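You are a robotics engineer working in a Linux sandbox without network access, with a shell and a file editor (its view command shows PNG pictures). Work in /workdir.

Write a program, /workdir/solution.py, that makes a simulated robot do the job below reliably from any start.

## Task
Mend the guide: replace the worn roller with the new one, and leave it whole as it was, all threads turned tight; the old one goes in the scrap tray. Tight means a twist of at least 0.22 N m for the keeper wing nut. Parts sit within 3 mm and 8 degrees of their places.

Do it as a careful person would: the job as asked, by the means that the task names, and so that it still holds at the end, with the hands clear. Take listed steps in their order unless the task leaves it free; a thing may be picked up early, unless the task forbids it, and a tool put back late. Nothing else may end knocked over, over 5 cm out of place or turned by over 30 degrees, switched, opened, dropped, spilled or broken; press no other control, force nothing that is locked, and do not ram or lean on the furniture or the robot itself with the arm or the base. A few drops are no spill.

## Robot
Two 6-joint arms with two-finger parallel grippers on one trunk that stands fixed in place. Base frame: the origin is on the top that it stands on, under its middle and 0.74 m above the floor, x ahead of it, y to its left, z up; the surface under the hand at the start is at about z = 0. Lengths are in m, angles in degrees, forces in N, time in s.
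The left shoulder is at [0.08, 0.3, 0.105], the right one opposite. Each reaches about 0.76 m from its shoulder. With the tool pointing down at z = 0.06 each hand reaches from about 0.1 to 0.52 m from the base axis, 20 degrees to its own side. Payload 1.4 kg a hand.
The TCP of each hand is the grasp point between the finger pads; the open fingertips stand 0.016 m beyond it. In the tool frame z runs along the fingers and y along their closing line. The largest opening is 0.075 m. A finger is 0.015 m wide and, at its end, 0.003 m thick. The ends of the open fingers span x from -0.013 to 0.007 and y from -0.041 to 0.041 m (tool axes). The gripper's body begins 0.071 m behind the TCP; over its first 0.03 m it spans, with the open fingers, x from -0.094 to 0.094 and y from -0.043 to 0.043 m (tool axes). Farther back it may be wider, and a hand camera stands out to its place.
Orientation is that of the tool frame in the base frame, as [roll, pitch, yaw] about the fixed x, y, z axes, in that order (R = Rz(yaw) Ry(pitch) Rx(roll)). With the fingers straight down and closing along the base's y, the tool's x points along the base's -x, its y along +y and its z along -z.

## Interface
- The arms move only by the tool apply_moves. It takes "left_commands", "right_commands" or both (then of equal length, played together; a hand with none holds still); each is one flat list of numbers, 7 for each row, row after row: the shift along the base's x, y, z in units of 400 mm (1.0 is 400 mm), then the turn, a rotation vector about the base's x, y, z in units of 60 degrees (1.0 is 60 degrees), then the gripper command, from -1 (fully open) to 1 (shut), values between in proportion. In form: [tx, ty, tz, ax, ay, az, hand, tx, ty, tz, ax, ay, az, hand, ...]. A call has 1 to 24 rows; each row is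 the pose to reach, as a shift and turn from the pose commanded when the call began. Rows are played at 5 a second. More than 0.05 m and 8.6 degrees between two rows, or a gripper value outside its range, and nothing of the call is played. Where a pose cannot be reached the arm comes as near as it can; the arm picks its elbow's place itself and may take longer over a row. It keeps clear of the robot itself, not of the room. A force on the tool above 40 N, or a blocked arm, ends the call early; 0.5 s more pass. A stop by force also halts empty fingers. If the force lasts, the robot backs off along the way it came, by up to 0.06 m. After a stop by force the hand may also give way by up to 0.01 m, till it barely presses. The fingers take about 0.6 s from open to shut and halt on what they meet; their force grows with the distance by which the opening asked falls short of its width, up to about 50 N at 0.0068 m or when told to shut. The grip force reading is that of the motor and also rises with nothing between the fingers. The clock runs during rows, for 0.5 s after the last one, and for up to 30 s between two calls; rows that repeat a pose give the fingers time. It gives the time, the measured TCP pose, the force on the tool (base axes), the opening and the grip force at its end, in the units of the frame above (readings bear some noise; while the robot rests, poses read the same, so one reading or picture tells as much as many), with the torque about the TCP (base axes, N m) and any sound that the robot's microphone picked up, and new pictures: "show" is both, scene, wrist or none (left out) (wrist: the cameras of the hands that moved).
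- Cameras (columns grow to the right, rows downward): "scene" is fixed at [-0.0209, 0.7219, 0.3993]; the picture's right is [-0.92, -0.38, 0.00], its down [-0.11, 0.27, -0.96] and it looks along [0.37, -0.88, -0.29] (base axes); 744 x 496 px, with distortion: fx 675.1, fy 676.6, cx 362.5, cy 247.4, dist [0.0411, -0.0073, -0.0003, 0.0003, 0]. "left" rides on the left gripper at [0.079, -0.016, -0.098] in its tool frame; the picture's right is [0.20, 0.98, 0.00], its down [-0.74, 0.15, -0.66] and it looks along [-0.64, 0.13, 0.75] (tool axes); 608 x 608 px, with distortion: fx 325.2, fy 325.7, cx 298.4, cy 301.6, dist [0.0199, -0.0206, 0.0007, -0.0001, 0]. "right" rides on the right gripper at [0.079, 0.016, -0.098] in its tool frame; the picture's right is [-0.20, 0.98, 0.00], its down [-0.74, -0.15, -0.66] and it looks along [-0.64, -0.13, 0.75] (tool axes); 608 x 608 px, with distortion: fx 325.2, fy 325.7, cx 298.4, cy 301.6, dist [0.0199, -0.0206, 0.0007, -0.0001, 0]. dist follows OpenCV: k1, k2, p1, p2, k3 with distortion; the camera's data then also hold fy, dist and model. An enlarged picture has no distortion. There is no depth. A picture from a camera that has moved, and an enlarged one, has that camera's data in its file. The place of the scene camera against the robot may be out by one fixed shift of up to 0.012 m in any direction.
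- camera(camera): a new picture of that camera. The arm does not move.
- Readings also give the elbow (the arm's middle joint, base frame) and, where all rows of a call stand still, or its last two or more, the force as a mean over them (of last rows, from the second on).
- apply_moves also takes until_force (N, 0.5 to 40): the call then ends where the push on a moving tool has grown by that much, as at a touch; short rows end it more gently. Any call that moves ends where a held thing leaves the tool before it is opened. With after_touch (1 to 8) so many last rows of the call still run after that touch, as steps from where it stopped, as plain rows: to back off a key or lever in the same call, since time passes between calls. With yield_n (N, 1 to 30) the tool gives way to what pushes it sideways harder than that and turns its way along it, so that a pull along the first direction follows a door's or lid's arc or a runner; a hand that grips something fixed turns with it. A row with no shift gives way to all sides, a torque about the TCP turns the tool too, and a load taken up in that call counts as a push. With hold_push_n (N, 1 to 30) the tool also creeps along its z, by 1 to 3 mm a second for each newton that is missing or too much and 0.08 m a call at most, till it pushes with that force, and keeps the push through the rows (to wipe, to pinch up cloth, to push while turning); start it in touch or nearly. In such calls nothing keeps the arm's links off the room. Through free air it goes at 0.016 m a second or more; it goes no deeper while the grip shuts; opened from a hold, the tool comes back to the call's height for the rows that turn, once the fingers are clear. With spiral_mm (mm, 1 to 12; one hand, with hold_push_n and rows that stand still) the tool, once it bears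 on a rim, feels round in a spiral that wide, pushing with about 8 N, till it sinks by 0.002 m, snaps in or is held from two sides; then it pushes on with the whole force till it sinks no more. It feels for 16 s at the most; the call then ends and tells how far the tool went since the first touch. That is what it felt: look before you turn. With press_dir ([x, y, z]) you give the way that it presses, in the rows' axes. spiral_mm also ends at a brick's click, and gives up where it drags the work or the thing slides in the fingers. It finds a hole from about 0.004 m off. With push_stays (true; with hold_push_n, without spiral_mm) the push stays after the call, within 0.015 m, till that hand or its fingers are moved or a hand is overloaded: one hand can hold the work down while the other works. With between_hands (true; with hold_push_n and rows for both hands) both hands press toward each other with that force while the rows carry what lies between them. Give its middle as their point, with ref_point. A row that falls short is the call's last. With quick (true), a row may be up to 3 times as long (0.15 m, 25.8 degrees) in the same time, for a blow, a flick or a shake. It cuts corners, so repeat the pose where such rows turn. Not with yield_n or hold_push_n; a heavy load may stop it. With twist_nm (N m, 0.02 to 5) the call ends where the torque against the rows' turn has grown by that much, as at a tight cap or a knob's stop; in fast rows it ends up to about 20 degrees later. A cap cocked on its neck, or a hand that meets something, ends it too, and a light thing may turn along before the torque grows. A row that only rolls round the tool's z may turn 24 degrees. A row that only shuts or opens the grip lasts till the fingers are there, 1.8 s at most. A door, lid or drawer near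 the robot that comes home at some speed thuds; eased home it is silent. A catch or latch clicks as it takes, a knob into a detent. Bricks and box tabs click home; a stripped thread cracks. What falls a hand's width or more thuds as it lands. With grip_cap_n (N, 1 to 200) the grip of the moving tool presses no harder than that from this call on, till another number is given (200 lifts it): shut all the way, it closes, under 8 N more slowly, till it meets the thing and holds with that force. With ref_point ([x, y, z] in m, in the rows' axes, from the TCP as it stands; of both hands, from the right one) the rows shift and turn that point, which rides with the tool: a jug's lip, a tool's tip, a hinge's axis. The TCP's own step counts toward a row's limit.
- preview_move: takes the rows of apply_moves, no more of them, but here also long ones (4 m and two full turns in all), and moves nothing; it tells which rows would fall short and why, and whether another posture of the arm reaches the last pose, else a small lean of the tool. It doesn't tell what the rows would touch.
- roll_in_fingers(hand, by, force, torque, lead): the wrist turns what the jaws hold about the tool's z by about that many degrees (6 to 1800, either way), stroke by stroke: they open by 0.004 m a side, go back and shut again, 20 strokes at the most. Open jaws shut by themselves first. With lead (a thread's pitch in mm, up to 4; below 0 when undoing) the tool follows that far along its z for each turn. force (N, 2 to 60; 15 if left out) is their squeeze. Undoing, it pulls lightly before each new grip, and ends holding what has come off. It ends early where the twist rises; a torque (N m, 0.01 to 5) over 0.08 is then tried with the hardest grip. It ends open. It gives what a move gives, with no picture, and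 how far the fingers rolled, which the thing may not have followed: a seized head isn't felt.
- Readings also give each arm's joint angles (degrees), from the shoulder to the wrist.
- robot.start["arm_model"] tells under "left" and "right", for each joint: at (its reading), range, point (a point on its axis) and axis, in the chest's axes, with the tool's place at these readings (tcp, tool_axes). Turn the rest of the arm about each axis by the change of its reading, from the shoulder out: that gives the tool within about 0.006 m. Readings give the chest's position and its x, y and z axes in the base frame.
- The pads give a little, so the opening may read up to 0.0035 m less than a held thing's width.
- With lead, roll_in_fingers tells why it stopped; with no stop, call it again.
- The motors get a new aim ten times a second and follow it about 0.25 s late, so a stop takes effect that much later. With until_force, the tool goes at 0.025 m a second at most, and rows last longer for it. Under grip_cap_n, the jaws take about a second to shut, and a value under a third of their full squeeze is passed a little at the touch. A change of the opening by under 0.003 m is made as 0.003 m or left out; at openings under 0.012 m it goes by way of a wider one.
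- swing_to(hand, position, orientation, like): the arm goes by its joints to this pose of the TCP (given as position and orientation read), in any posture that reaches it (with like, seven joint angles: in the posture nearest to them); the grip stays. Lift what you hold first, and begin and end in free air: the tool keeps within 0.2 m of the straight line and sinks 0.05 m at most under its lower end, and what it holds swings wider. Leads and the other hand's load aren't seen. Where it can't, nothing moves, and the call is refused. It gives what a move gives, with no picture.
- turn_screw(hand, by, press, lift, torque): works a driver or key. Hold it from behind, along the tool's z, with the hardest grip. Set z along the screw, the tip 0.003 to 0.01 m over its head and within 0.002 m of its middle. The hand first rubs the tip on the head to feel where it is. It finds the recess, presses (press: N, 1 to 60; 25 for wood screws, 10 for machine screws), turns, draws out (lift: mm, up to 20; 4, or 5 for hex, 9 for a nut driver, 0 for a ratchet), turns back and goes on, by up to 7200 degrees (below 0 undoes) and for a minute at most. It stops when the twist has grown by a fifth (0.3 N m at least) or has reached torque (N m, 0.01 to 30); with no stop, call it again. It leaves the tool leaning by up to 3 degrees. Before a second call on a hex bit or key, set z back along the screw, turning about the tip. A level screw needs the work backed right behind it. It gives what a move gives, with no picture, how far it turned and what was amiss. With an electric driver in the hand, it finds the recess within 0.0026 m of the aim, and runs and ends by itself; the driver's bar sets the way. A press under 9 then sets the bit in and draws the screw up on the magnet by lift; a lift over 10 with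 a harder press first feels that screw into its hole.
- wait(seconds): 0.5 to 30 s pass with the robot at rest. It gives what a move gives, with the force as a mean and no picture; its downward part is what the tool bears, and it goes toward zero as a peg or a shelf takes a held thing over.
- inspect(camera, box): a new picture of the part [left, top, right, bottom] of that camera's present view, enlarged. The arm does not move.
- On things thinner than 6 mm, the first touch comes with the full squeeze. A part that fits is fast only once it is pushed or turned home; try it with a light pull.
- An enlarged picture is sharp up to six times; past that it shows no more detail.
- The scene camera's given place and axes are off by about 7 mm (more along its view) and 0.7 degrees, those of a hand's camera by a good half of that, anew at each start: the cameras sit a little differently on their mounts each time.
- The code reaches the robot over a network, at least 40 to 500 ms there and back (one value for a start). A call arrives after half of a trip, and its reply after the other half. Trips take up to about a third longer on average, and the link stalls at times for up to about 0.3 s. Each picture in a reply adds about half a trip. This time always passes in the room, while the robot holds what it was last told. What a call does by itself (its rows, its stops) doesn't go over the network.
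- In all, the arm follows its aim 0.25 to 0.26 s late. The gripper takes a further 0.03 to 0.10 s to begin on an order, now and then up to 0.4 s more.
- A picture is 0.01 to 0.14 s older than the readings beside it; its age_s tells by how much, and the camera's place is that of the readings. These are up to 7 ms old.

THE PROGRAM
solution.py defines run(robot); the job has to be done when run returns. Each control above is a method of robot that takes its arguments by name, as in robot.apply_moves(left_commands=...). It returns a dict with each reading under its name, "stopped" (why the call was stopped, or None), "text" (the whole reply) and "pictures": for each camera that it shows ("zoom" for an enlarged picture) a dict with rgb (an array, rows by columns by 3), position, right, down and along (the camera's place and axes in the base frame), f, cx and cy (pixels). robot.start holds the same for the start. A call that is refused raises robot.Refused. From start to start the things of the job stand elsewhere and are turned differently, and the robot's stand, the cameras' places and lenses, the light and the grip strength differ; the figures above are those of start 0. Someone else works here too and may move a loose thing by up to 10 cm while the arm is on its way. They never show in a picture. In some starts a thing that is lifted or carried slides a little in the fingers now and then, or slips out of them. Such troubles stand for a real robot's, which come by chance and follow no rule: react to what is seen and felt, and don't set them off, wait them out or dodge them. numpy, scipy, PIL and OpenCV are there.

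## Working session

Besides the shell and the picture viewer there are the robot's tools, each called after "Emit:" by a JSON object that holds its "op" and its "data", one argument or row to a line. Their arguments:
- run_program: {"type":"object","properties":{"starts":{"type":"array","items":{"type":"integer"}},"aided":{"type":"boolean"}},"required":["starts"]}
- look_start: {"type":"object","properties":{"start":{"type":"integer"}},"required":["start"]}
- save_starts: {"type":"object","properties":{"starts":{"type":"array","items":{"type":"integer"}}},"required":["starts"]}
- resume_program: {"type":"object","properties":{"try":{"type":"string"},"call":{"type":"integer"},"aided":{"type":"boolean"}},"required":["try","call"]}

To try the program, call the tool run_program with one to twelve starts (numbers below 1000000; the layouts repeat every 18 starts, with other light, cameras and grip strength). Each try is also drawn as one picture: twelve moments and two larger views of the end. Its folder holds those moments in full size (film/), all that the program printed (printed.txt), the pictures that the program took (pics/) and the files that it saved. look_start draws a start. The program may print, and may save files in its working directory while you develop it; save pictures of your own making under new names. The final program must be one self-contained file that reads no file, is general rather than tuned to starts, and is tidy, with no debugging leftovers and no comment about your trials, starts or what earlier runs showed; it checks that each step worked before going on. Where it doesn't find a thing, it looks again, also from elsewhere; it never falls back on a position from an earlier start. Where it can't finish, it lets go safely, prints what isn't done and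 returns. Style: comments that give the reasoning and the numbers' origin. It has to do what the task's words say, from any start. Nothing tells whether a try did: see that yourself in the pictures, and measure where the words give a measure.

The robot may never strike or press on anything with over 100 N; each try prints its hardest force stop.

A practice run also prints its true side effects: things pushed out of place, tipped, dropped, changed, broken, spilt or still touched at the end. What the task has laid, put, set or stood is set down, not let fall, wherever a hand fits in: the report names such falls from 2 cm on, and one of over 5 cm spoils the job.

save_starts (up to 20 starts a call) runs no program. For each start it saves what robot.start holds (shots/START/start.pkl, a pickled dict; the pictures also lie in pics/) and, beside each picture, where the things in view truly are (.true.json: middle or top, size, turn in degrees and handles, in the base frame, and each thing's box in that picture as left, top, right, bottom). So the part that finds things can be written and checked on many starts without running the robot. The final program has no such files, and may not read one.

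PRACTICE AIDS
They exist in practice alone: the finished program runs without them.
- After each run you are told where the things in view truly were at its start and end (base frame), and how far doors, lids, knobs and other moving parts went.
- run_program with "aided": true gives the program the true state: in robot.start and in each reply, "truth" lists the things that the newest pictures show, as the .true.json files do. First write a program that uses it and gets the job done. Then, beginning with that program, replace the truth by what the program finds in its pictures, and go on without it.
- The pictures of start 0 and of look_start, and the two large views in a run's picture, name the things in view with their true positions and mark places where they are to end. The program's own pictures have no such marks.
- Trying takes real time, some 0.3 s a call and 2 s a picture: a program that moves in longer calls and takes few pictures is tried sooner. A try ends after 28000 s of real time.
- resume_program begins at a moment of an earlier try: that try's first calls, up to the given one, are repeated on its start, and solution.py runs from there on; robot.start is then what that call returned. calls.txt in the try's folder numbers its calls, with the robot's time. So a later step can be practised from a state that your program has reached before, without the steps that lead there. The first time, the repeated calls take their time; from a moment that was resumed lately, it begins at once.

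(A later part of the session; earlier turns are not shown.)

```bash
cd /workdir; cat src/40_arm.py src/50_hand.py
```

```text
# -------------------------------------------------------------------- arms

class Arm:
    """The arm's kinematics in the base frame, as its motors read them; angles in radians."""

    JOINTS = [0, 1, 3, 4, 5, 6]  # The readings list seven joints, of which the third is fixed.

    def __init__(self, start, name):
        model = {key: np.array(value) for key, value in start["arm_model"][name].items()}
        chest = pose(start["chest position"], np.array(start["chest axes"]).T)
        self.zero = model["at"][self.JOINTS] * DEG
        self.low, self.high = model["range"][self.JOINTS].T * DEG
        self.points = carry(chest, model["point"][self.JOINTS])
        self.axes = unit(model["axis"][self.JOINTS]) @ chest[:3, :3].T
        self.home = chest @ pose(model["tcp"], rot(rotvec(model["tool_axes"].T)))

    def forward(self, q):
        """The tool's pose, and its twist for a turn of each joint."""
        T, axes, points = np.eye(4), [], []
        for R, axis, point in zip(rot(self.axes * (q - self.zero)[:, None]), self.axes, self.points):
            axes.append(T[:3, :3] @ axis)
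            points.append(carry(T, point))
            T = T @ pose(point - R @ point, R)
        T = T @ self.home
        return T, np.c_[np.cross(axes, T[:3, 3] - points), axes].T

    def solve(self, T, q, low=-np.inf, high=np.inf):
        """Joint angles near q for a pose. At a joint's limit the position comes first."""
        weight = np.array([1, 1, 1, 0.02, 0.02, 0.02])
        q = np.clip(q, low, high)
        for _ in range(40):
            here, J = self.forward(q)
            miss, J = weight * twist(here, T), weight[:, None] * J
            step = np.linalg.solve(J.T @ J + 1e-6 * np.eye(6), J.T @ miss)
            J = J * ~(((q <= low) & (step < 0)) | ((q >= high) & (step > 0)))
            step = np.linalg.solve(J.T @ J + 1e-6 * np.eye(6), J.T @ miss)
            q = np.clip(q + step / max(1, abs(step).max() / 0.25), low, high)
            if abs(step).max() < 2e-4:
                break
        return q


def lever(arm):
    """Maps a body's twist about one point to its twist about a point that lies arm farther on."""
    M = np.eye(6)
    M[:3, 3:] = np.cross(np.eye(3), arm).T
    return M


def spin(T):
    """Maps a twist in the axes of a pose to one in the world's axes."""
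    return np.kron(np.eye(2), T[:3, :3])


class Calibration:
    """Where the hand camera truly is in the world, for given readings of the joints.

    A Kalman filter learns, from each sight of a known thing, the place of the robot's base,
    the camera's mount, a fixed offset for each joint, and the joints' play, which is
    forgotten as the arm moves on.
    """

    PLAY = 0.15 * DEG

    def __init__(self, arm, mount):
        self.arm, self.base, self.mount = arm, np.eye(4), mount
        self.offsets, self.play, self.seen_at = np.zeros(6), np.zeros(6), arm.zero
        self.covariance = np.diag(np.r_[12 * MM, 12 * MM, 2 * MM, 0.25 * DEG, 0.25 * DEG, 2 * DEG,
                                        [1.5 * MM] * 3, [0.6 * DEG] * 3, [1.5 * DEG] * 6, [self.PLAY] * 6] ** 2)

    def camera(self, q):
        return self.base @ self.arm.forward(q + self.offsets + self.play)[0] @ self.mount

    def joints(self, camera, q, margin):
        """The readings at which the camera has this pose, or comes nearest to it."""
        shift = self.offsets + self.play
        return self.arm.solve(inverse(self.base) @ camera @ inverse(self.mount), q + shift,
                              self.arm.low + shift + margin, self.arm.high + shift - margin) - shift

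    def move_to(self, q):
        """Forget the play of each joint as far as it has turned since the last sight."""
        kept = np.exp(-abs(q - self.seen_at).max() / (6 * DEG))
        fade = np.r_[np.ones(18), np.full(6, kept)]
        self.covariance = self.covariance * np.outer(fade, fade) + np.diag((1 - fade ** 2) * self.PLAY ** 2)
        self.play, self.seen_at = self.play * kept, q
        # The guide, which carries the world frame, can shift a little in its corner blocks.
        self.covariance[[0, 1], [0, 1]] += (0.15 * MM) ** 2

    def rates(self, q, point):
        """The camera's twist about a point of the world, for each of the unknowns."""
        tool, J = self.arm.forward(q + self.offsets + self.play)
        tool = self.base @ tool
        about_tool = lever(point - tool[:3, 3])
        joints = about_tool @ spin(self.base) @ J
        return np.c_[lever(point - self.base[:3, 3]), about_tool @ spin(tool), joints, joints]

    def learn(self, q, point, correction, information):
        """Take in that the camera lies off its believed pose by a twist about a point."""
        H = self.rates(q, point)
        floor = np.diag(np.r_[[0.15 * MM] * 3, [0.1 * DEG] * 3] ** 2)
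        gain = self.covariance @ H.T @ np.linalg.solve(
            np.eye(6) + information @ (H @ self.covariance @ H.T + floor), information)
        step = gain @ correction
        self.covariance = self.covariance - gain @ H @ self.covariance
        self.base = twisted(self.base, step[:6])
        self.mount = twisted(np.eye(4), step[6:12]) @ self.mount
        self.offsets, self.play = self.offsets + step[12:18], self.play + step[18:]


# ------------------------------------------------------------------- hands

OPEN = 75 * MM
TIP = np.array([1.7, 0, 15.75]) * MM  # The middle between the fingers' ends, in the tool's axes.
STIFFNESS = np.array([80, 80, 80, 10, 10, 10])  # N m a radian, as usual for motors of this size.
ROOM = 4.5 * DEG  # Kept free at the joints' limits, for shaking.


class Trouble(Exception):
    """Something that keeps a step from being done."""


def camera_pose(picture):
    axes = np.c_[picture["right"], picture["down"], picture["along"]]
    return pose(picture["position"], rot(rotvec(axes)))


def pointing(tip, yaw, lean):
    """The tool with its fingers' ends at tip, leaning toward yaw, and its pads upright."""
    return pose(tip, yawed(yaw) @ rot([0, np.pi - lean, 0])) @ pose(-TIP)


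def facing(tool, near):
    """The yaw of a tool's pose, as pointing takes it, within half a turn of near."""
    return near + wrap(np.arctan2(-tool[0, 1], tool[1, 1]) - near)


def line(start, end, step=25 * MM, turn=7 * DEG):
    way = twist(start, end)
    count = 1 + int(max(np.linalg.norm(way[:3]) / step, np.linalg.norm(way[3:]) / turn))
    return [twisted(start, way * (k + 1) / count) for k in range(count)]


def twists(poses):
    """From the first pose to each later one; a turn goes on past half a turn as it began."""
    ways = [np.zeros(6)]
    for T in poses[1:]:
        way = twist(poses[0], T)
        if np.linalg.norm(way[3:] - ways[-1][3:]) > np.pi:
            way[3:] -= 2 * np.pi * unit(way[3:])
        ways.append(way)
    return ways[1:]


def friction(q):
    """How far each joint trails its aim; the shoulder's grows with the load as the arm stretches.

    The signs are such that the joints' swings nearly cancel at the tool.
    """
    return np.array([0.38, 0.9 + 1.1 * q[1], -1.0, 0.95, 0.72, 0.68]) * DEG


class Hand:
    """One arm with its gripper and camera. Poses are true ones, in the world frame."""

    def __init__(self, robot, name):
        self.robot, self.name = robot, name
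        self.arm = Arm(robot.start, name)
        self.grip, self.sag = -1.0, np.zeros(6)
        self.load, self.awake = None, False
        self.read(robot.start)
        self.resume()
        self.mount = inverse(self.aim) @ camera_pose(robot.start["pictures"][name])
        self.lens = View(robot.start["pictures"][name])
        self.in_camera = inverse(self.mount)
        self.calibration = Calibration(self.arm, self.mount)

    def read(self, reply):
        """The tool's pose is read more finely than the joints, so they are worked out from it."""
        position, angles, joints, self.gap, moment = (reply[f"{self.name}_{key}"] for key in (
            "position", "orientation", "joint angles", "finger_gap", "moment"))
        reading = pose(position, Rotation.from_euler("xyz", angles, degrees=True).as_matrix())
        self.q, self.torque = self.arm.solve(reading, np.array(joints)[Arm.JOINTS] * DEG), moment[2]

    def resume(self):
        """Count further rows from where the arm stands, as the robot does after a stop."""
        self.goal, self.aim = self.q, self.arm.forward(self.q)[0]

    # ---- where it is and where it gets to

    def camera(self):
        return self.calibration.camera(self.q)

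    def tool(self, q=None):
        return self.calibration.camera(self.q if q is None else q) @ self.in_camera

    def miss(self, T):
        """How far the fingers' ends are from where they would be at this pose of the tool."""
        return carry(self.tool(), TIP) - carry(T, TIP)

    def foot(self):
        """The arm's own base, about which it swivels."""
        return carry(self.calibration.base, self.arm.points[0])[:2]

    def bearing(self, point):
        way = point[:2] - self.foot()
        return np.arctan2(way[1], way[0])

    def distance(self, point):
        return np.linalg.norm(point[:2] - self.foot())

    def rest(self):
        """A pose straight ahead of the shoulder, above everything and out of the other hand's way."""
        return self.calibration.base @ pointing(self.arm.points[0] * [1, 1, 0] + [0.28, 0, 0.165], 0, 20 * DEG)

    def joints(self, poses, start=None):
        """Joint angles along a path."""
        path = [self.goal if start is None else start]
        for T in poses:
            path.append(self.calibration.joints(T @ inverse(self.in_camera), path[-1], ROOM))
        return path[1:]

    def reaches(self, T):
        """Whether the arm gets to a pose with its elbow still well bent."""
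        q = self.joints([T], self.arm.zero)[0]
        return abs(twist(self.tool(q), T)).max() < 0.002 and q[2] > 35 * DEG

    def extent(self):
        """Points all over the gripper and its load, in the tool's axes."""
        return np.r_[hull(self.gap), carry(self.load.in_hand, self.load.points)] if self.load else hull(self.gap)

    # ---- moving

    def pushing(self, q, force):
        """How far beyond q the soft joints have to aim to push upward with this force."""
        return self.arm.forward(q)[1][2] * force / STIFFNESS

    def play(self, path=(), gap=None, **options):
        """Send joint angles as rows, the fingers going to gap first; tells whether all were played."""
        rows = [self.aim]
        if gap is not None:
            self.grip = 1 - 2 * min(gap / OPEN, 1)
            rows.append(self.aim)
        weight = self.load.weight if self.load else 0
        for q in path:
            rows += line(rows[-1], self.arm.forward(q + self.sag + self.pushing(q, weight))[0], 0.14, 25 * DEG)
            self.goal = q
        for first in range(0, len(rows) - 1, 24):
            part = rows[first:first + 25]
            quick = {"quick": True} if any(len(line(a, b, 49 * MM, 8.5 * DEG)) > 1 for a, b in zip(part, part[1:])) else {}
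            numbers = [[*way / np.repeat([0.4, 60 * DEG], 3), self.grip] for way in twists(part)]
            reply = self.robot.apply_moves(**{f"{self.name}_commands": np.ravel(numbers).tolist()}, **quick, **options)
            self.read(reply)
            self.aim = part[-1]
            if reply["stopped"]:
                self.resume()
            if self.load and (self.gap < self.load.width - 4 * MM or "left the tool" in str(reply["stopped"])):
                part, self.load = self.load, None
                part.lost = True
                raise Trouble(f"the {part.name} slipped out of the fingers")
            if reply["stopped"]:
                return False
        return True

    def shake(self, poses, first=2.0, last=2.0, force=0.0, before=(), gap=None):
        """Follow poses while each joint swings about its aim, so that friction cannot hold it off.

        The swing goes from first to last times the friction; force is a push upward.
        """
        path = self.joints([*before, *poses])
        sizes = np.linspace(first, last, len(poses)) * (-1) ** np.arange(len(poses), 0, -1)
        sizes = np.r_[np.zeros(len(before)), sizes, 0]
        return self.play([q + self.pushing(q, force) + size * friction(q)
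                          for q, size in zip(path + path[-1:], sizes)], gap)

    def slide(self, T, step=4 * MM, force=0.0, gap=None):
        """Go straight to a pose near by, gently enough to be in touch with things."""
        way = line(self.tool(self.goal), T, step)
        self.shake(way + [T] * 4, 2.3, 1.5, force, gap=gap)

    def settle(self, T, within=2.5 * MM, size=4.3, before=(), gap=None):
        """Come to a pose in free air, by a swing that dies away. What remains is partly chance
        and partly sag, so the more of it is made up for, the larger it is."""
        for _ in range(4):
            if not self.shake([T] * 12, size, 1, before=before, gap=gap):
                raise Trouble("the arm met something on its way")
            before, gap = (), None
            miss = np.linalg.norm(self.miss(self.tool(self.goal)))
            self.sag += (self.goal - self.q) * np.clip(miss / (4 * MM), 0.25, 0.8)
            if miss < within:
                return

    # ---- seeing

    def shape(self):
        """The gripper, as a body in the camera's frame."""
        return placed(self.in_camera, fingers(self.gap) + [(PALM, np.eye(4))])

    def view(self, points=None):
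        """A new picture, enlarged to a square round these points of the world if given."""
        if points is None:
            picture = self.robot.camera(camera=self.name)["pictures"][self.name]
        else:
            pixels = self.lens.pixels(carry(inverse(self.camera()), points))
            size = np.clip(np.ptp(pixels, axis=0).max(), 100, self.lens.size.min())
            corner = np.clip((pixels.min(0) + pixels.max(0) - size) / 2, 0, self.lens.size - size)
            box = np.r_[corner, corner + size].astype(int).tolist()
            picture = self.robot.inspect(camera=self.name, box=box)["pictures"]["zoom"]
        self.q = self.arm.solve(camera_pose(picture) @ inverse(self.mount), self.q)
        self.calibration.move_to(self.q)
        return View(picture)

    def fit(self, views, body, place, doubt, others=(), pivot=None):
        """Fit a body near a place in the world; doubt is a twist in the world's axes."""
        back = inverse(self.camera())
        if pivot is None:
            pivot = carry(place, np.mean([carry(T, solid.corners.mean(0)) for solid, T in body], 0))
        fit = Fit(views, body, back @ place, back @ pose(pivot), doubt, self.shape() + placed(back, others))
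        fit.place = self.camera() @ fit.pose
        return fit

    def find_fingers(self, view):
        """The camera sits up to a centimetre off its given place; the open fingers show by how much."""
        guess = inverse(self.mount)
        fit = Fit([view], fingers(self.gap), guess, guess, [4 * MM] * 3 + [0.5 * DEG] * 3)
        if fit.score > 0.7:
            self.in_camera, self.calibration.mount = fit.pose, inverse(fit.pose)
        return fit.score > 0.7

    def locate(self, views, guide, others=()):
        """Correct the camera's pose by the sight of the guide."""
        pivot = at(z=90)
        H = self.calibration.rates(self.q, pivot[:3, 3])
        doubt = np.sqrt(np.diag(H @ self.calibration.covariance @ H.T)) + np.repeat([1.2 * MM, 0.4 * DEG], 3)
        fit = self.fit(views, guide, np.eye(4), doubt, others, pivot[:3, 3])
        if fit.score > 0.5:
            self.calibration.learn(self.q, pivot[:3, 3], twist(pivot, inverse(fit.place) @ pivot), fit.information)
        return fit.score > 0.5
```

```bash
cd /workdir; cat src/60_job.py
```

```text
# --------------------------------------------------------------------- job

LEAN = 22 * DEG  # Leaning outward, the hand reaches over the guide wherever it stands.
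PITCH = 1.25 * MM  # The studs are M8.
SHOULDER = 84 * MM  # Below it a post is thicker than its stud.
SEAT = 100 * MM  # A tight nut's underside.
THREAD_TOP = 108 * MM  # Above it a nut is free, and only slides on the stud's plain end.
TIGHT = 0.3  # N m; a third more than is asked for.


class Part:
    """width is what the fingers span, and hold the height of their ends over its underside.

    The hand leans along the part's x axis. A part that is not round looks the same after half a turn.
    """

    def __init__(self, name, body, width=0, hold=0, weight=0, home=None, is_round=True):
        self.name, self.body, self.weight, self.home, self.is_round = name, body, weight, home, is_round
        self.width, self.hold = width * MM, hold * MM
        self.points = np.concatenate([carry(T, solid.edges[::5, 0]) for solid, T in body])
        self.height, self.radius = self.points[:, 2].max(), np.hypot(*self.points[:, :2].T).max()
        self.pose, self.mounted, self.lost, self.in_hand = home, home is not None, home is None, None

    @property
    def position(self):
        return self.pose[:3, 3]

    def shape(self):
        return placed(self.pose, self.body)

    def surroundings(self, margin):
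        middle = carry(self.pose, UP * self.height / 2)
        reach = np.array([self.radius, self.radius, self.height / 2]) + margin
        return middle + np.r_[np.diag(reach), -np.diag(reach)]

    def face(self, way):
        """Of the poses that look alike, take the one whose x axis is nearest to way."""
        x, y, _ = way @ self.pose[:3, :3]
        self.pose = self.pose @ at(yaw=np.arctan2(y, x) if self.is_round else np.pi * (x < 0))


def room(points, obstacles, floor=-np.inf):
    """How far points stay from the obstacles and above the floor."""
    return min([points[:, 2].min() - floor]
               + [solid.clearance(carry(inverse(T), points)).min() for solid, T in obstacles])


class Job:
    def __init__(self, robot):
        self.left, self.right = Hand(robot, "left"), Hand(robot, "right")
        self.active = self.left
        sides = (44, -44)
        across = -np.pi / 2
        self.nuts = [Part("wing nut", NUT, 18, 4.5, 0.2, at(0, y, 100, across), False) for y in sides]
        self.collars = [Part("collar", COLLAR, 22, 3, 0.1, at(0, y, 92)) for y in sides]
        self.plate = Part("keeper plate", PLATE, 28, 3, 0.5, at(0, 0, 84, across), False)
        self.washers = [Part("washer", WASHER, 28, 3, 0.2, at(0, y, z)) for z in (74, 22) for y in sides]
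        self.rollers = [Part("roller", ROLLER, 46, 25, 0.5, at(0, y, 30)) for y in sides]
        self.new = Part("new roller", ROLLER, 46, 25, 0.5)
        self.tray = Part("scrap tray", TRAY, is_round=False)
        self.worn, self.washer = self.rollers[0], self.washers[0]
        self.parts = [*self.nuts, *self.collars, self.plate, *self.washers, *self.rollers, self.new, self.tray]

    def steps(self):
        above = [*self.collars, self.plate, self.washer]
        return [("find the guide", self.survey),
                *[("unscrew a wing nut", partial(self.unscrew, nut)) for nut in self.nuts],
                *[(f"take off the {part.name}", partial(self.lay_aside, part)) for part in above],
                ("put the worn roller in the scrap tray", self.scrap),
                *[(f"put on the {part.name}", partial(self.put_on, part)) for part in [self.new, *above[::-1]]],
                *[("screw on and tighten a wing nut", partial(self.fasten, nut)) for nut in self.nuts[::-1]],
                ("draw the hands back", self.withdraw)]

    # ---- what stands where

    def guide(self, *without):
        return BRACKET + [piece for part in self.parts if part.mounted and part not in without
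                          for piece in part.shape()]

    def obstacles(self, *without):
        return BRACKET + [piece for part in self.parts if not part.lost and part not in without
                          for piece in part.shape()]

    def lookout(self, hand, target):
        """Go to where the camera has a wide view of the bench round target."""
        yaw, distance = hand.bearing(target), hand.distance(target)
        tip = hand.foot() + np.clip(distance - 0.1, 0.2, 0.38) * np.array([np.cos(yaw), np.sin(yaw)])
        self.travel(hand, pointing(np.r_[tip, 0.165], yaw, np.interp(distance, [0.2, 0.32], [0, 20 * DEG])), 6 * MM)

    def wake(self, hand):
        """Raise a hand from its start. Shaken free of friction it stands at its aim, which is then known."""
        hand.shake([hand.rest()] * 16, 4.5, 1, before=line(hand.tool(), hand.rest()))
        hand.resume()
        for turn in (0, 0.5, -0.5):
            if turn:
                hand.settle(hand.rest(), before=line(hand.tool(), turned(hand.rest(), UP * turn, hand.rest()[:3, 3])))
            if hand.find_fingers(hand.view()):
                hand.awake = True
                return
        raise Trouble("the camera does not show the fingers")

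    def use(self, hand):
        """Only one hand is over the work at a time."""
        if hand is not self.active:
            self.withdraw()
            self.active = hand
        if not hand.awake:
            self.wake(hand)
            if hand is self.right:
                for y in (-0.04, 0.04):
                    self.lookout(hand, np.array([-0.05, y]))
                    hand.locate([hand.view()], self.guide())
        return hand

    def survey(self):
        hand = self.use(self.left)
        guide = self.guide()
        places = [at(x, y, 0, yaw * DEG) for x in range(240, 500, 10) for y in range(-150, 400, 10)
                  for yaw in range(0, 180, 10)]
        for target in ([0.37, 0.1], [0.37, 0.3], [0.35, -0.1]):
            self.lookout(hand, carry(hand.calibration.base, [*target, 0]))
            view = hand.view()
            found = scan(view, hand.camera(), guide, hand.shape(), hand.calibration.base @ places, 3)
            fits = [hand.fit([view], guide, T @ at(yaw=yaw), [8 * MM] * 3 + [0.04, 0.04, 0.08])
                    for T in found for yaw in (0, np.pi)]
            best = max(fits, key=lambda fit: fit.score)
            if best.score > 0.55:
                break
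        else:
            raise Trouble("the guide is not to be seen")
        base = inverse(pose([*best.place[:2, 3], 0], yawed(heading(best.place)))) @ hand.calibration.base
        self.left.calibration.base, self.right.calibration.base = base, base
        hand.locate([view], guide)

        # The worn roller is the stained, darker one.
        shades = []
        for turn in (-0.5, 0.6, 0):
            self.travel(hand, pointing(np.array([-0.03, 0.02, 0.15]), hand.bearing(np.zeros(2)) + turn, LEAN))
            view = hand.view()
            if hand.locate([view], guide):
                shades.append([self.shade(hand, view, roller) for roller in self.rollers])
        if not shades:
            raise Trouble("the guide is not where it was seen")
        if np.argmin(np.sum(shades, 0)) == 1:
            for part in self.rollers + self.washers:
                part.pose = part.home = at(yaw=np.pi) @ part.home
        self.worn.name, self.new.home = "worn roller", self.worn.home

    def shade(self, hand, view, roller):
        """The brightness of a roller's wall where it faces the camera."""
        x, y, _ = carry(inverse(roller.pose), hand.camera()[:3, 3])
        points = [[roller.radius * np.cos(a), roller.radius * np.sin(a), z]
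                  for a in np.arctan2(y, x) + np.linspace(-0.7, 0.7, 7) for z in spread(0, roller.height, 6 * MM)]
        pixels = view.pixels(carry(inverse(hand.camera()) @ roller.pose, points))
        return np.median(view.sample(view.rgb, pixels[None]).min(-1))

    def measure(self, hand, part, view, doubt):
        """Fit a part near where it is believed to be; doubt is in millimetres and degrees."""
        fit = hand.fit([view], part.body, part.pose, np.array(doubt) * np.repeat([MM, DEG], 3), self.obstacles(part))
        if fit.score > 0.5:
            part.pose = fit.place
        return fit.score > 0.5

    def check(self, hand, part):
        """Look closely at a part, and at the guide too when the part is on it."""
        view = hand.view(part.surroundings(12 * MM))
        if part.mounted:
            hand.locate([hand.view(), view], self.guide(part), part.shape())
        return self.measure(hand, part, view, [1.5, 1.5, 2, 2, 2, 3] if part.mounted else [4, 4, 3, 3, 3, 6])

    def search(self, part):
        """Look over the bench for a part, from near where it last was outward."""
        part.lost, part.mounted = True, False
        last = np.array([-0.03, -0.2]) if part.pose is None else part.position[:2]
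        targets = [last] + sorted((np.array([x, y]) for x in (-0.13, 0.03) for y in np.arange(-0.44, 0.45, 0.22)),
                                  key=lambda target: np.linalg.norm(target - last))
        for target in targets:
            hand = self.use(min((self.left, self.right), key=lambda hand: hand.distance(target)
                                - 0.1 * (hand is self.active)))
            hand.play(gap=OPEN)
            self.lookout(hand, target)
            if self.spot(hand, part, target):
                part.lost = False
                return
        raise Trouble(f"the {part.name} is nowhere to be seen")

    def spot(self, hand, part, target):
        """Look for a part in the whole picture, then closely at the likeliest places."""
        step = max(part.radius / 5, 4 * MM)
        steps = np.arange(-0.24, 0.24, step)
        yaws = [0] if part.is_round else spread(0, np.pi, 2 * step / part.radius)
        places = [pose([target[0] + x, target[1] + y, BOARD], R) for R in map(yawed, yaws) for x in steps for y in steps]
        view, obstacles = hand.view(), self.obstacles(part)
        hidden = hand.shape() + placed(inverse(hand.camera()), obstacles)
        doubt = [1.5 * step, 1.5 * step, 4 * MM] + [10 * DEG if part.body is ROLLER else 2 * DEG] * 2 + [12 * DEG]
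        fits = [hand.fit([view], part.body, T, doubt, obstacles)
                for T in scan(view, hand.camera(), part.body, hidden, places, 6)]
        for fit in sorted(fits, key=lambda fit: -fit.score)[:3]:
            part.pose = fit.place
            if fit.score > 0.5 and room(carry(part.pose, part.points), obstacles) > -3 * MM and self.check(hand, part):
                return True
        return False

    # ---- moving about

    def travel(self, hand, T, within=2.5 * MM, gap=None):
        """To a pose, over whatever lies between; friction may let the tool sink by a centimetre."""
        start, obstacles, points = hand.tool(hand.goal), self.obstacles(hand.load), hand.extent()
        for height in np.arange(0, 0.2, 0.015):
            ends = [raised(P, max(0, height - P[2, 3])) for P in (start, T)]
            if all(room(carry(P, points), obstacles, BOARD) > 14 * MM for P in [ends[0], *line(*ends, 15 * MM)]):
                break
        way = [P for a, b in zip([start, *ends], [*ends, T]) if abs(twist(a, b)).max() > 0.001 for P in line(a, b)]
        hand.settle(T, within, before=way, gap=gap)

    def withdraw(self):
        self.travel(self.active, self.active.rest(), 10 * MM)

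    # ---- picking up

    def grip_for(self, hand, part):
        """A pose of the tool and an opening with which it gets round a part and touches nothing else."""
        ahead = hand.bearing(part.position)
        if part.mounted and part.body is COLLAR:
            ahead += wrap(-ahead, np.pi)  # Closing along the plate, the fingers cannot sink beside it.
        part.face(yawed(ahead)[:, 0])
        obstacles = self.obstacles(part)
        turns = np.array([0, 15, -15, 30, -30, 50, -50, 70, -70, 90, -90] if part.is_round else [0, 180]) * DEG
        spares = (22 * MM, 10 * MM) if part.body is ROLLER else (14 * MM, 8 * MM)
        for lean, spare, turn in itertools.product((LEAN, 12 * DEG, 30 * DEG, 0), spares, turns):
            T = part.pose @ pointing(UP * part.hold, turn, lean)
            if room(carry(raised(T, 2.5 * MM), hull(part.width + spare)), obstacles) > 2 * MM \
                    and hand.reaches(T) and hand.reaches(raised(T, part.height + 10 * MM)):
                return T, part.width + spare
        return None

    def take(self, hand, part):
        """Pick up a part, and lift it clear of its post or of the bench."""
        if hand.load is part:
            return
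        for _ in range(4):
            if part.lost:
                self.search(part)
            if hand is self.left and not part.mounted and not self.grip_for(hand, part):
                self.pass_over(part, self.right)
            grip = self.grip_for(self.use(hand), part)
            if not grip:
                raise Trouble(f"there is no way to take hold of the {part.name}")
            top = STUD_TOP if part.mounted else carry(part.pose, part.points)[:, 2].max()
            self.travel(hand, raised(grip[0], top + 12 * MM - carry(grip[0], TIP)[2]), gap=grip[1])
            believed = part.position
            part.lost = not self.check(hand, part)
            grip = self.grip_for(hand, part)
            if grip and not part.lost and np.linalg.norm(part.position - believed) < 8 * MM:
                break
        else:
            raise Trouble(f"the {part.name} cannot be seen clearly")
        T = grip[0]
        hand.slide(T, 6 * MM)
        for _ in range(2):
            if np.linalg.norm(hand.miss(T) * [0.7, 0.7, 1]) > 1.5 * MM:
                hand.shake([T] * 12, 3.3, 1)
        hand.play(gap=0)
        if abs(hand.gap - part.width) > 2.5 * MM:
            raise Trouble(f"the fingers missed the {part.name}")
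        self.lift(hand, part)

    def lift(self, hand, part):
        """Raise a part that has just been gripped; the fingers have centred it between them."""
        tool = hand.tool()
        part.face(-tool[:3, 0])
        part.in_hand = inverse(tool) @ part.pose
        part.in_hand[1, 3] -= carry(part.in_hand, UP * part.hold)[1]
        hand.load, on_post, part.mounted = part, part.mounted, False
        if on_post:
            T = raised(tool, STUD_TOP + 10 * MM - part.position[2])
            hand.slide(T)
            if hand.miss(T)[2] < -6 * MM:
                hand.shake([T] * 12, 3.5, 2)
            if hand.miss(T)[2] < -6 * MM:
                raise Trouble(f"the {part.name} sticks on its post")

    # ---- setting down

    def free_spot(self, part, hands, near):
        """A place on the board, near a point, which these hands reach and where they have room."""
        obstacles = self.obstacles(part)
        spots = [np.array([x, y, BOARD]) for x in np.arange(-0.135, 0.06, 0.015) for y in np.arange(-0.36, 0.37, 0.015)]
        spots = [p for p in spots if all(0.22 < hand.distance(p) < 0.52 for hand in hands)]
        for p in sorted(spots, key=lambda p: np.linalg.norm(p[:2] - near) + 2 * max(
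                0, max(hand.distance(p) for hand in hands) - 0.34)):
            place = pose(p, yawed(hands[0].bearing(p)))
            points = carry(place, part.points)
            if points[:, 0].min() > -0.165 and room(points, obstacles) > 35 * MM and all(room(carry(
                    pointing(p + UP * part.hold, hand.bearing(p), LEAN), hull(OPEN)), obstacles) > 15 * MM
                    for hand in hands):
                return place
        raise Trouble(f"there is no free place for the {part.name}")

    def check_load(self, hand, view=None):
        """See how a part sits in the fingers, where it may have slid."""
        part = hand.load
        part.pose = hand.tool() @ part.in_hand
        view = view or hand.view(part.surroundings(10 * MM))
        part.pose = hand.tool() @ part.in_hand
        seen = self.measure(hand, part, view, [2.5, 2.5, 2.5, 4, 4, 3])
        part.face(-hand.tool()[:3, 0])
        part.in_hand = inverse(hand.tool()) @ part.pose
        return seen

    def set_down(self, hand, place):
        """Lower what a hand holds till it rests at a place, let go and rise."""
        part = hand.load
        self.travel(hand, raised(place, 16 * MM) @ inverse(part.in_hand), 4 * MM)
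        self.check_load(hand)
        hand.slide(raised(place, -5 * MM) @ inverse(part.in_hand))
        part.pose = pose([*(hand.tool() @ part.in_hand)[:2, 3], place[2, 3]], place[:3, :3])
        self.let_go(hand, part.height - part.hold + 12 * MM)
        part.lost = not self.check(hand, part)

    def let_go(self, hand, rise):
        """Ease the push, open the fingers and rise."""
        part, hand.load = hand.load, None
        hand.play([hand.q])
        hand.slide(raised(hand.tool(), rise), 7 * MM, gap=part.width + 14 * MM)

    def lay_aside(self, part):
        if part.mounted or self.left.load is part:
            self.take(self.left, part)
            self.set_down(self.left, self.free_spot(part, [self.left], np.array([-0.02, 0.2])))

    def pass_over(self, part, giver):
        """Set a part down where both hands reach it."""
        taker = self.left if giver is self.right else self.right
        self.take(giver, part)
        self.set_down(giver, self.free_spot(part, [giver, taker], (giver.foot() + taker.foot()) / 2 + [0.2, 0]))

    def scrap(self):
        """The tray stands on the right arm's side, so the left arm passes the worn roller over."""
        worn, tray = self.worn, self.tray
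        if worn.mounted or self.left.load is worn:
            for part in (self.new, tray):
                if part.lost:
                    self.search(part)
            self.pass_over(worn, self.left)
        hand = self.right
        for _ in range(3):
            if hand.load is None:
                if tray.lost:
                    self.search(tray)
                self.take(hand, worn)
            place = pose(carry(tray.pose, UP * 4 * MM), yawed(hand.bearing(tray.position)))
            self.lookout(hand, tray.position)
            if self.check(hand, tray) or self.spot(hand, tray, tray.position):
                self.set_down(hand, pose([*tray.position[:2], BOARD + 4 * MM], place[:3, :3]))
                return
            tray.lost = True
            self.set_down(hand, self.free_spot(worn, [hand], hand.tool()[:2, 3]))
        raise Trouble("the scrap tray does not stay in its place")

    # ---- onto the posts

    def thread_on(self, hand, place):
        """Lower what a hand holds over its stud or studs, down to place."""
        part = hand.load
        ledges = [z for z in (STUD_TOP, SHOULDER) if z > place[2, 3] + 2 * MM]

        def tool_at(z):
            return raised(place, z - place[2, 3]) @ inverse(part.in_hand)

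        self.travel(hand, tool_at(STUD_TOP + 9 * MM))
        for _ in range(6):
            part.pose = hand.tool() @ part.in_hand
            near = part.surroundings(5 * MM)
            views = [hand.view(), hand.view(np.r_[near, near - 25 * MM * UP])]
            hand.locate(views, self.guide(), part.shape())
            self.check_load(hand, views[-1])
            hand.settle(tool_at(STUD_TOP + 4 * MM), 1.2 * MM, 3.5)
            if all(self.pass_ledge(hand, tool_at(ledge), tool_at(ledge - 5 * MM)) for ledge in ledges):
                T = tool_at(place[2, 3])
                hand.slide(raised(T, -3 * MM))
                if hand.miss(T)[2] < 2.5 * MM:
                    part.pose, part.mounted = place, True
                    return
            hand.slide(tool_at(STUD_TOP + 9 * MM))
            hand.settle(tool_at(STUD_TOP + 9 * MM))
        raise Trouble(f"the {part.name} does not go on")

    def pass_ledge(self, hand, on, below):
        """Sink past a ledge. If the part comes to rest on it, feel round in a widening spiral."""
        hand.slide(below, 3 * MM)
        if hand.miss(on)[2] > -2.5 * MM:
            spiral = [shifted(below, yawed(0.8 * k)[:, 0] * k * 0.17 * MM) for k in range(20)]
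            hand.shake(spiral + [below] * 3, 2.3, 2.0)
        return hand.miss(on)[2] < -2.5 * MM

    def put_on(self, part):
        hand = self.left
        self.take(hand, part)
        ahead = hand.bearing(part.home[:3, 3])
        part.pose = part.home
        part.face(yawed(ahead + wrap(-ahead, np.pi) * (part.body is COLLAR))[:, 0])
        place = part.pose
        self.thread_on(hand, place)
        self.let_go(hand, STUD_TOP + 10 * MM - place[2, 3] - part.hold)
        seen = self.check(hand, part)
        if not seen or abs(part.position[2] - place[2, 3]) > 2.5 * MM:
            raise Trouble(f"the {part.name} does not sit in its place")
        part.pose = place

    # ---- the nuts

    def wrench(self, nut, yaw, slant):
        """The tool round a nut's hub, with the wings along yaw.

        Leaning by 12 degrees in its own frame, the tool has the wrist right over the stud, so
        that a stroke moves the three light joints alone. slant tips the whole stroke outward.
        """
        hub = np.r_[nut.home[:2, 3], nut.position[2] + 8 * MM]
        return turned(pointing(hub + UP * (nut.hold - 8 * MM), yaw, 12 * DEG),
                      -slant * yawed(self.left.bearing(hub))[:, 1], hub)

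    def slant_for(self, nut):
        """The least slant with which both ends of a half turn are in reach."""
        ahead = self.left.bearing(nut.home[:3, 3])
        for slant in np.arange(0, 13) * DEG:
            if all(self.left.reaches(raised(self.wrench(nut, ahead + end, slant), THREAD_TOP - nut.position[2]))
                   for end in (-np.pi / 2, np.pi / 2)):
                return slant
        raise Trouble("a wing nut is out of reach")

    def sweep(self, nut, first, last, slant, step):
        count = 1 + int(abs(last - first) / step)
        return [self.wrench(nut, yaw, slant) for yaw in np.linspace(first, last, count + 1)[1:]]

    def see_nut(self, nut, doubt):
        """Measure a nut's height and turn on its stud."""
        hand = self.left
        views = [hand.view(), hand.view(nut.surroundings(6 * MM))]
        hand.locate(views, self.guide(nut), nut.shape())
        for turn in (0, 60, -60):
            fit = hand.fit(views[1:], NUT, nut.pose @ at(yaw=turn * DEG), [0.7 * MM, 0.7 * MM, doubt, 0.03, 0.03, 0.3],
                           self.obstacles(nut))
            if fit.score > 0.58:
                nut.pose = pose([*nut.home[:2, 3], fit.place[2, 3]], yawed(heading(fit.place)))
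                return True
        return False

    def approach(self, nut, slant):
        """Bring the wide open fingers down on either side of a nut."""
        hand = self.use(self.left)
        ahead = hand.bearing(nut.position)
        self.travel(hand, raised(self.wrench(nut, ahead, slant + 8 * DEG), 26 * MM), gap=62 * MM)
        if not self.see_nut(nut, 2 * MM):
            raise Trouble("a wing nut is not on its stud")
        hand.slide(self.wrench(nut, ahead, slant), 6 * MM)

    def ready(self, nut, way, slant):
        """Turn the open fingers back against way as far as the wings allow, and look at the nut."""
        hand = self.left
        ahead = hand.bearing(nut.position)
        for look in (True, False):
            # The wings may stand 18 degrees askew between the pads before they touch them.
            back = wrap(way * (heading(nut.pose) - ahead) + 18 * DEG, np.pi) - 18 * DEG
            yaw = ahead + way * max(back, -92 * DEG)
            now, T = facing(hand.tool(hand.goal), ahead), self.wrench(nut, yaw, slant)
            if look or abs(yaw - now) > 10 * DEG or np.linalg.norm(hand.miss(T)) > 2.5 * MM:
                hand.settle(T, 2.5 * MM, 3.3, self.sweep(nut, now, yaw, slant, 21 * DEG), 62 * MM if look else None)
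            if look:
                self.see_nut(nut, 1 * MM)
        return yaw

    def turn(self, nut, first, last, slant, step=21 * DEG, squeeze=2.2 * MM, **options):
        """Pinch the hub lightly, so that it can rock between the pads, and turn it."""
        hand = self.left
        done = hand.play(hand.joints(self.sweep(nut, first, last, slant, step)), nut.width - squeeze, **options)
        reached = facing(hand.tool(), last)
        if abs(hand.gap - nut.width) < 2.5 * MM:
            height = np.clip(nut.position[2] + PITCH * (reached - first) / (2 * np.pi), SEAT, THREAD_TOP)
            nut.pose = pose([*nut.home[:2, 3], height], yawed(reached))
        return done

    def comes_off(self, nut):
        """Pull lightly on a pinched nut."""
        hand = self.left
        T, start = hand.tool(hand.goal), hand.tool()
        hand.shake([raised(T, 6 * MM)] * 6)
        rise = hand.miss(start)[2]
        if rise > 3 * MM:
            nut.pose = raised(nut.pose, rise)
            return True
        hand.shake([T] * 2)
        return False

    def unscrew(self, nut):
        hand = self.left
        if nut.mounted:
            slant, ahead = self.slant_for(nut), hand.bearing(nut.position)
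            self.approach(nut, slant)
            for _ in range(26):
                yaw = self.ready(nut, 1, slant)
                if nut.position[2] > THREAD_TOP - 0.45 * MM and yaw < ahead - 20 * DEG:
                    self.turn(nut, yaw, ahead, slant)
                    yaw = ahead
                    if self.comes_off(nut):
                        break
                self.turn(nut, yaw, ahead + 92 * DEG, slant)
            else:
                raise Trouble("a wing nut does not come off")
            hand.play([hand.q], 0)
            self.lift(hand, nut)
        self.lay_aside(nut)

    def fasten(self, nut):
        hand = self.left
        ahead = hand.bearing(nut.home[:3, 3])
        if not nut.mounted:
            self.take(hand, nut)
            self.thread_on(hand, pose([*nut.home[:2, 3], THREAD_TOP], yawed(ahead)))
            self.let_go(hand, nut.height)
        slant = self.slant_for(nut)
        self.approach(nut, slant)
        for _ in range(30):
            yaw = self.ready(nut, -1, slant)
            if nut.position[2] > SEAT + 1.1 * MM:
                self.turn(nut, yaw, ahead - 92 * DEG, slant)
            elif not self.turn(nut, yaw, ahead - 92 * DEG, slant, 4 * DEG, nut.width, twist_nm=TIGHT):
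                break
        else:
            raise Trouble("a wing nut does not get tight")
        hand.slide(raised(hand.tool(), nut.height + 5 * MM), 7 * MM, gap=40 * MM)

    # ---- when a step fails

    def recover(self):
        """Open empty fingers, and rise clear of whatever they are near."""
        hand = self.active
        if hand.awake and not hand.load:
            hand.play([hand.q], min(hand.gap + 14 * MM, OPEN))
            hand.slide(raised(hand.tool(), max(0, 0.15 - hand.tool()[2, 3])), 8 * MM)

    def attempt(self, step):
        for _ in range(4):
            try:
                step()
                return True
            except Trouble as trouble:
                print(f"Trying again: {trouble}.")
                self.recover()
        return False


def run(robot):
    job = Job(robot)
    steps = job.steps()
    while steps and job.attempt(steps[0][1]):
        steps.pop(0)
    if steps:
        print("Not done:", "; ".join(name for name, _ in steps))
```

```bash
cd /workdir; cat dev/harness.py dev/build.sh dev/p1.py dev/tools.py dev/mock.py
```

```text
import os, sys, traceback
STARTNO = int(os.getcwd().split('start')[-1].split('_')[0]) if 'start' in os.getcwd() else -1
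DEPTH = [0]
NAMES = {id(NUT): 'keeper wing nut', id(COLLAR): 'spacer collar', id(PLATE): 'keeper plate', id(WASHER): 'bronze washer', id(ROLLER): 'roller', id(TRAY): 'scrap tray'}
def L(*a): log('  ' * DEPTH[0] + ' '.join(map(str, a)))
def mm(v): return '[%s]' % ' '.join('%.1f' % x for x in np.asarray(v) / MM)
def truth_of(body, place):
    R = SPY[0]
    if not R.truth or id(body) not in NAMES or JOB[0].new.home is None: return ''
    t = R.truth['things'] if isinstance(R.truth, dict) else R.truth
    b = [x for x in t if x['name'] == 'guide bracket']
    if b: W = pose([*b[0]['centre'][:2], 0], yawed((b[0]['yaw'] + 90) * DEG)) @ at(-5); ORIGIN[0] = inverse(W)
    c = [x for x in t if NAMES[id(body)] in x['name'] and 'centre' in x]
    if not c or ORIGIN[0] is None: return 'truth -'
    h = {id(NUT): 11, id(ROLLER): 22, id(TRAY): 14}.get(id(body), 4) * MM
    mid = carry(place, UP * h)
    x = min(c, key=lambda x: np.linalg.norm(carry(ORIGIN[0], x['centre']) - mid))
    return 'true mid %s yaw %.0f tilt %.0f err %s' % (mm(carry(ORIGIN[0], x['centre'])), x['yaw'], x['tilt'], mm(mid - carry(ORIGIN[0], x['centre'])))
SPY, JOB, ORIGIN = [None], [None], [None]
def wrapped(cls, name, before=None, after=None):
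    f = getattr(cls, name)
    def g(s, *a, **k):
        if before: before(s, *a, **k)
        DEPTH[0] += bool(before)
        try: r = f(s, *a, **k)
        finally: DEPTH[0] -= bool(before)
        if after: after(s, r, *a, **k)
        return r
    setattr(cls, name, g)
def brief(x):
    return x.name if hasattr(x, 'name') else ps(x) if getattr(x, 'shape', 0) == (4, 4) else mm(x) if isinstance(x, np.ndarray) else '%.3g' % x if isinstance(x, float) else str(x)[:20]
for n_ in 'survey search take lift set_down let_go pass_over thread_on pass_ledge approach comes_off recover wake withdraw spot turn_up tighten start_thread verify give_up'.split():
    if hasattr(Job, n_):
        wrapped(Job, n_, lambda s, *a, n_=n_, **k: L(n_.upper(), '#%d t%.0f' % (SPY[0].n, SPY[0].moved['clock']), *map(brief, a)),
                (lambda s, r, *a, n_=n_, **k: L('->', r)) if n_ in ('pass_ledge', 'comes_off', 'spot') else None)
def fit_done(s, fit, views, body, place, doubt, others=(), pivot=None):
    name = NAMES.get(id(body), 'guide').split()[-1]; p = pose(pivot) if pivot is not None else place
    L('fit', name, '#%d %.2f n%d' % (SPY[0].n, fit.score, fit.count), 'moved', tw(twist(p, fit.place @ inverse(place) @ p)), *([ps(fit.place), truth_of(body, fit.place)] if name != 'guide' else []))
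    FITS[0] += 1
    overlay('o%03d_%s_%d' % (SPY[0].n, name, FITS[0]), views[-1], [placed(fit.pose, body)], fit.others)
    RECORD.append(dict(n=SPY[0].n, name=name, camera=s.camera(), in_camera=s.in_camera, gap=s.gap, guess=place, place=fit.place, score=fit.score, doubt=doubt, hand=s.name,
                       parts=[(p.pose, p.mounted, p.lost) for p in JOB[0].parts], truth=SPY[0].truth))
FITS, RECORD = [0], []
wrapped(Hand, 'fit', None, fit_done)
def moved(tag):
    def after(s, r, T, *a, **k):
        T = T[-1] if isinstance(T, list) else T
        d = twist(T, s.tool()); d[:3] = s.miss(T)
        L(tag, 'tip', mm(carry(s.tool(), TIP)), 'miss', tw(d), SPY[0].feel(s.name), *(['sag', np.round(s.sag / DEG, 1)] if tag == 'settle' else []))
    return after
_shake = Hand.shake
def shake(s, poses, *a, **k):
    r = _shake(s, poses, *a, **k); caller = sys._getframe(1).f_code.co_name
    moved(caller)(s, r, poses); return r
Hand.shake = shake
_play = Hand.play
def play(s, path=(), gap=None, **o):
    r = _play(s, path, gap, **o); caller = sys._getframe(1).f_code.co_name
    if caller != 'shake':
        d = twist(s.tool(s.goal), s.tool()); L(caller, 'rows', len(path), 'yaw %.1f' % (facing(s.tool(), 0) / DEG), 'lag', tw(d), SPY[0].feel(s.name), o or '')
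    return r
Hand.play = play
wrapped(Hand, 'find_fingers', None, lambda s, r, v: L('fingers', r, tw(twist(np.eye(4), s.mount @ s.in_camera))))
HAND_KEYS = 'q grip sag awake gap goal aim in_camera'.split()
def checkpoint(job, k):
    st = dict(k=k, n=SPY[0].n, start={a: b for a, b in FIRST[0].items()}, active=job.active.name, origin=ORIGIN[0],
              parts=[{a: b for a, b in p.__dict__.items() if a not in ('body', 'points', 'width', 'hold', 'weight', 'height', 'radius')} for p in job.parts])
    for h in (job.left, job.right):
        st[h.name] = dict({a: getattr(h, a) for a in HAND_KEYS}, load=job.parts.index(h.load) if h.load else None, cal={a: b for a, b in h.calibration.__dict__.items() if a != 'arm'})
    dump('ck%02d' % k, st); dump('record', RECORD)
FIRST = [None]
def begin(robot):
    R = SPY[0] = Spy(robot); k = 0
    if robot.start['clock'] > 0:
        here = robot.start
        import glob
        st = [pickle.load(open(f, 'rb')) for f in open('/workdir/dev/resume.txt').read().split()]
        st = min(st, key=lambda st: abs(Arm(st['start'], 'left').forward(st['left']['q'])[0][:3, 3] - here['left_position']).max() if 'left_position' in here else 0)
        R.start = FIRST[0] = st['start']; R.n = st['n']; k = st['k']; ORIGIN[0] = st['origin']
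        job = JOB[0] = Job(R); job.active = getattr(job, st['active'])
        for p, d in zip(job.parts, st['parts']): p.__dict__.update(d)
        for h in (job.left, job.right):
            d = st[h.name]; h.__dict__.update({a: d[a] for a in HAND_KEYS}); h.calibration.__dict__.update(d['cal']); h.load = None if d['load'] is None else job.parts[d['load']]
    else:
        FIRST[0] = robot.start; job = JOB[0] = Job(R)
    return job, k
_print = print
def print(*a, **k):
    _print(*a, **k)
    if 'file' not in k: log('PRINT', *a)
def play_steps(job, steps, k=0):
    for k, (name, step) in list(enumerate(steps))[k:]:
        DEPTH[0] = 0; log('=== %d %s #%d t%.0f real %.0f' % (k, name, SPY[0].n, SPY[0].moved['clock'], time.time() - T0))
        if not job.attempt(step):
            print('Not done', k, name)
            if hasattr(job, 'give_up'): job.give_up()
            return False
        if 'clock' not in SPY[0].last: job.active.play([job.active.goal])
        checkpoint(job, k + 1)
    log('=== end #%d t%.0f real %.0f' % (SPY[0].n, SPY[0].moved['clock'], time.time() - T0)); return True
T0 = time.time()
def run(robot):
    job, k = begin(robot)
    try: play_steps(job, plan(job) if 'plan' in globals() else job.steps(), k)
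    except Exception: log(traceback.format_exc()); raise
    finally: dump('record', RECORD)
#!/bin/bash
# build.sh [experiment.py]: src + hooks + experiment -> solution.py
cd /workdir
if [ -z "$1" ]; then cat src/*.py > solution.py; else cat src/*.py dev/hooks.py "$@" > solution.py; fi
python3 -m py_compile solution.py
def plan(job):
    S = job.steps(); nut = job.nuts[STARTNO % 2]; col = job.collars[STARTNO % 2]
    def torque_test():
        h = job.left; slant = job.slant_for(nut); ahead = h.bearing(nut.position)
        job.approach(nut, slant); yaw = job.ready(nut, 1, slant); job.turn(nut, yaw, ahead + 92 * DEG, slant)
        yaw = job.ready(nut, 1, slant); job.turn(nut, yaw, ahead, slant)
        for k in range(3):
            yaw = job.ready(nut, -1, slant)
            if not job.turn(nut, yaw, ahead - 92 * DEG, slant, 4 * DEG, nut.width if STARTNO == 4 else 2.2 * MM, twist_nm=0.1): break
        for tq in (0.15, 0.22, 0.3, 0.4, 0.6, 0.8, 1.1, 1.5):
            r = job.left.robot.wait(seconds=0.5); L('wait', r['left_moment'])
            yaw = job.ready(nut, -1, slant)
            job.turn(nut, yaw, max(yaw - 50 * DEG, ahead - 105 * DEG), slant, 2 * DEG, nut.width, twist_nm=tq)
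        yaw = job.ready(nut, -1, slant)
        h.slide(raised(h.tool(), 30 * MM), 7 * MM, gap=40 * MM)
    if STARTNO in (4, 5): return [S[0], ('torque', torque_test)]
    return [S[0], ('unscrew', partial(job.unscrew, nut)), ('collar off', partial(job.lay_aside, col)), ('collar on', partial(job.put_on, col)), ('fasten', partial(job.fasten, nut)), S[-1]]
import sys,glob,pickle
for f in sorted(glob.glob('/workdir/src/*.py')): exec(compile(open(f).read(),f,'exec'))
np.set_printoptions(precision=2,suppress=True,linewidth=170)
def draw(view,body,others=(),im=None,col=(0,255,0),k=1):
    P,T=visible_edges(body,others); P=P[view.inside(P)]
    if im is None: im=cv2.resize(view.rgb[:,:,::-1],None,fx=k,fy=k,interpolation=cv2.INTER_CUBIC)
    for u in view.pixels(P): cv2.circle(im,tuple(int(round(x*16)) for x in (u+.5)*k-.5),10,col,-1,cv2.LINE_AA,4)
    return im
def campose(pic): return pose(pic['position'],Rotation.from_matrix(np.c_[pic['right'],pic['down'],pic['along']]).as_matrix())
def tile(ims,cols):
    ims=list(ims)
    while len(ims)%cols: ims.append(np.zeros_like(ims[0]))
    return np.vstack([np.hstack(ims[i:i+cols]) for i in range(0,len(ims),cols)])
# kinematic mock: python3 dev/mock.py START...
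import sys, json, time
exec(open('/workdir/dev/tools.py').read())
class Mock:
    class Refused(Exception): pass
    def __init__(s, n):
        s.start = pickle.load(open(f'/workdir/shots/{n}/start.pkl', 'rb'))
        s.things = {}
        for f in glob.glob(f'/workdir/shots/{n}/pics/*.true.json'):
            for t in json.load(open(f))['things']:
                if 'centre' in t: s.things[t['name'], tuple(t['centre'])] = t
        s.things = list(s.things.values())
        c = s.get('keeper plate')[0]['centre']; s.W = pose([c[0], c[1], 0])
        s.clock = 0; s.calls = 0; s.pics = 0; s.contact = 0; s.low = (1, ''); s.st = {}
        for h in ('left', 'right'):
            a = Arm(s.start, h); s.st[h] = dict(arm=a, q=a.zero, T=a.forward(a.zero)[0], gap=.075)
    def get(s, n): return [t for t in s.things if t['name'] == n]
    def apply_moves(s, left_commands=None, right_commands=None, quick=False, twist_nm=None, **kw):
        h = 'left' if left_commands else 'right'; rows = np.reshape(left_commands or right_commands, (-1, 7)); S = s.st[h]
        assert len(rows) <= 24 and abs(rows[:, 6]).max() <= 1
        T0 = prev = S['T']; H = getattr(s.job, h); stopped = None
        for r in rows:
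            T = twisted(T0, r[:6] * np.repeat([.4, 60 * DEG], 3)); d = twist(prev, T); k = 3 if quick else 1
            assert np.linalg.norm(d[:3]) <= .05 * k and np.linalg.norm(d[3:]) <= 8.6 * DEG * k, d
            prev = T; S['q'] = S['arm'].solve(T, S['q'])
            over = np.maximum(S['q'] - S['arm'].high, S['arm'].low - S['q'])
            if over.max() > 0 or abs(twist(S['arm'].forward(S['q'])[0], T)).max() > 1e-3: print('   LIMIT', h, S['q'] / DEG)
            want = .0375 * (1 - r[6]); tool = H.tool(S['q']); tip = carry(tool, TIP); S['gap'] = want; held = None
            for p in s.job.parts:
                if p.width and want < p.width and (H.load is p or (H.load is None and not p.lost and np.linalg.norm(carry(p.pose, UP * p.hold) - tip) < .004)): S['gap'] = p.width; held = p
            if held: s.contact += .2
            if r[6] == rows[-1, 6] and H.awake and s.job.new.home is not None:
                near = [p for p in s.job.parts if p.width and not p.lost and np.linalg.norm(carry(p.pose, UP * p.hold)[:2] - tip[:2]) < .012]
                pts = carry(tool, hull(S['gap'])); ob = [o for o in s.job.obstacles(held, *near)]
                if near or held: ob = [o for o in ob if np.linalg.norm(o[1][:2, 3] - tip[:2]) > .012]
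                c = room(pts, ob)
                if c < s.low[0]: s.low = (c, 'tip %s' % (tip / MM).round())
        S['T'] = prev; s.clock += .2 * len(rows) + .8; s.calls += 1
        if held: s.contact += .8
        out = dict(stopped='twist' if twist_nm and held.position[2] < SEAT + 1e-4 else None)
        q = S['q'] - (H.pushing(S['q'], H.load.weight) if H.load else 0)
        if held and held.body is NUT and held.mounted and held.position[2] < THREAD_TOP - 1e-5 and not twist_nm:
            q = H.joints([raised(H.tool(q), held.position[2] + held.hold - carry(H.tool(q), TIP)[2])], q)[0]
        T = S['arm'].forward(q)[0]
        out.update({h + '_position': T[:3, 3], h + '_orientation': Rotation.from_matrix(T[:3, :3]).as_euler('xyz', degrees=True), h + '_finger_gap': S['gap'], h + '_moment': [0, 0, 0], h + '_joint angles': np.insert(q, 2, 0) / DEG})
        return out
def one(n):
    R = Mock(n); job = R.job = Job(R); B = inverse(R.W)
    def view(self, points=None): R.pics += 1; return 1
    Hand.view = view; Hand.locate = lambda *a: True; Hand.find_fingers = lambda *a: True; Job.measure = lambda *a: True
    def see_nut(s, nut, doubt): R.pics += 2; return True
    Job.see_nut = see_nut
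    def survey(s):
        s.use(s.left); s.lookout(s.left, np.array([.37, .1])); s.left.calibration.base = s.right.calibration.base = B
        for turn in (-0.5, 0.6, 0): s.travel(s.left, pointing(np.array([-0.03, 0.02, 0.15]), s.left.bearing(np.zeros(2)) + turn, LEAN))
        s.worn.name, s.new.home = 'worn roller', s.worn.home
    Job.survey = survey
    def spot(s, hand, part, target):
        t = R.get('scrap tray')[0] if part is s.tray else min(R.get('new roller'), key=lambda t: t['centre'][2])
        Rm = yawed(t['yaw'] * DEG) if part is s.tray else rot([0, -t['tilt'] * DEG, 0])
        part.pose = B @ pose(t['centre'], Rm) @ pose(-UP * part.height / 2); return True
    Job.spot = spot
    line_ = []
    for name, step in job.steps():
        t0 = R.clock; R.low = (1, '')
        step()
        line_.append('%s:%.0fs/%.0f' % (name.split()[0], R.clock - t0, R.low[0] / MM))
    print(n, 'clock %.0f contact %.0f calls %d pics %d' % (R.clock, R.contact, R.calls, R.pics), 'slants', [round(job.slant_for(x) / DEG) for x in job.nuts], ' '.join(line_), flush=True)
for n in sys.argv[1:]:
    try: one(int(n))
    except Trouble as e: print(n, 'TROUBLE', e)
```

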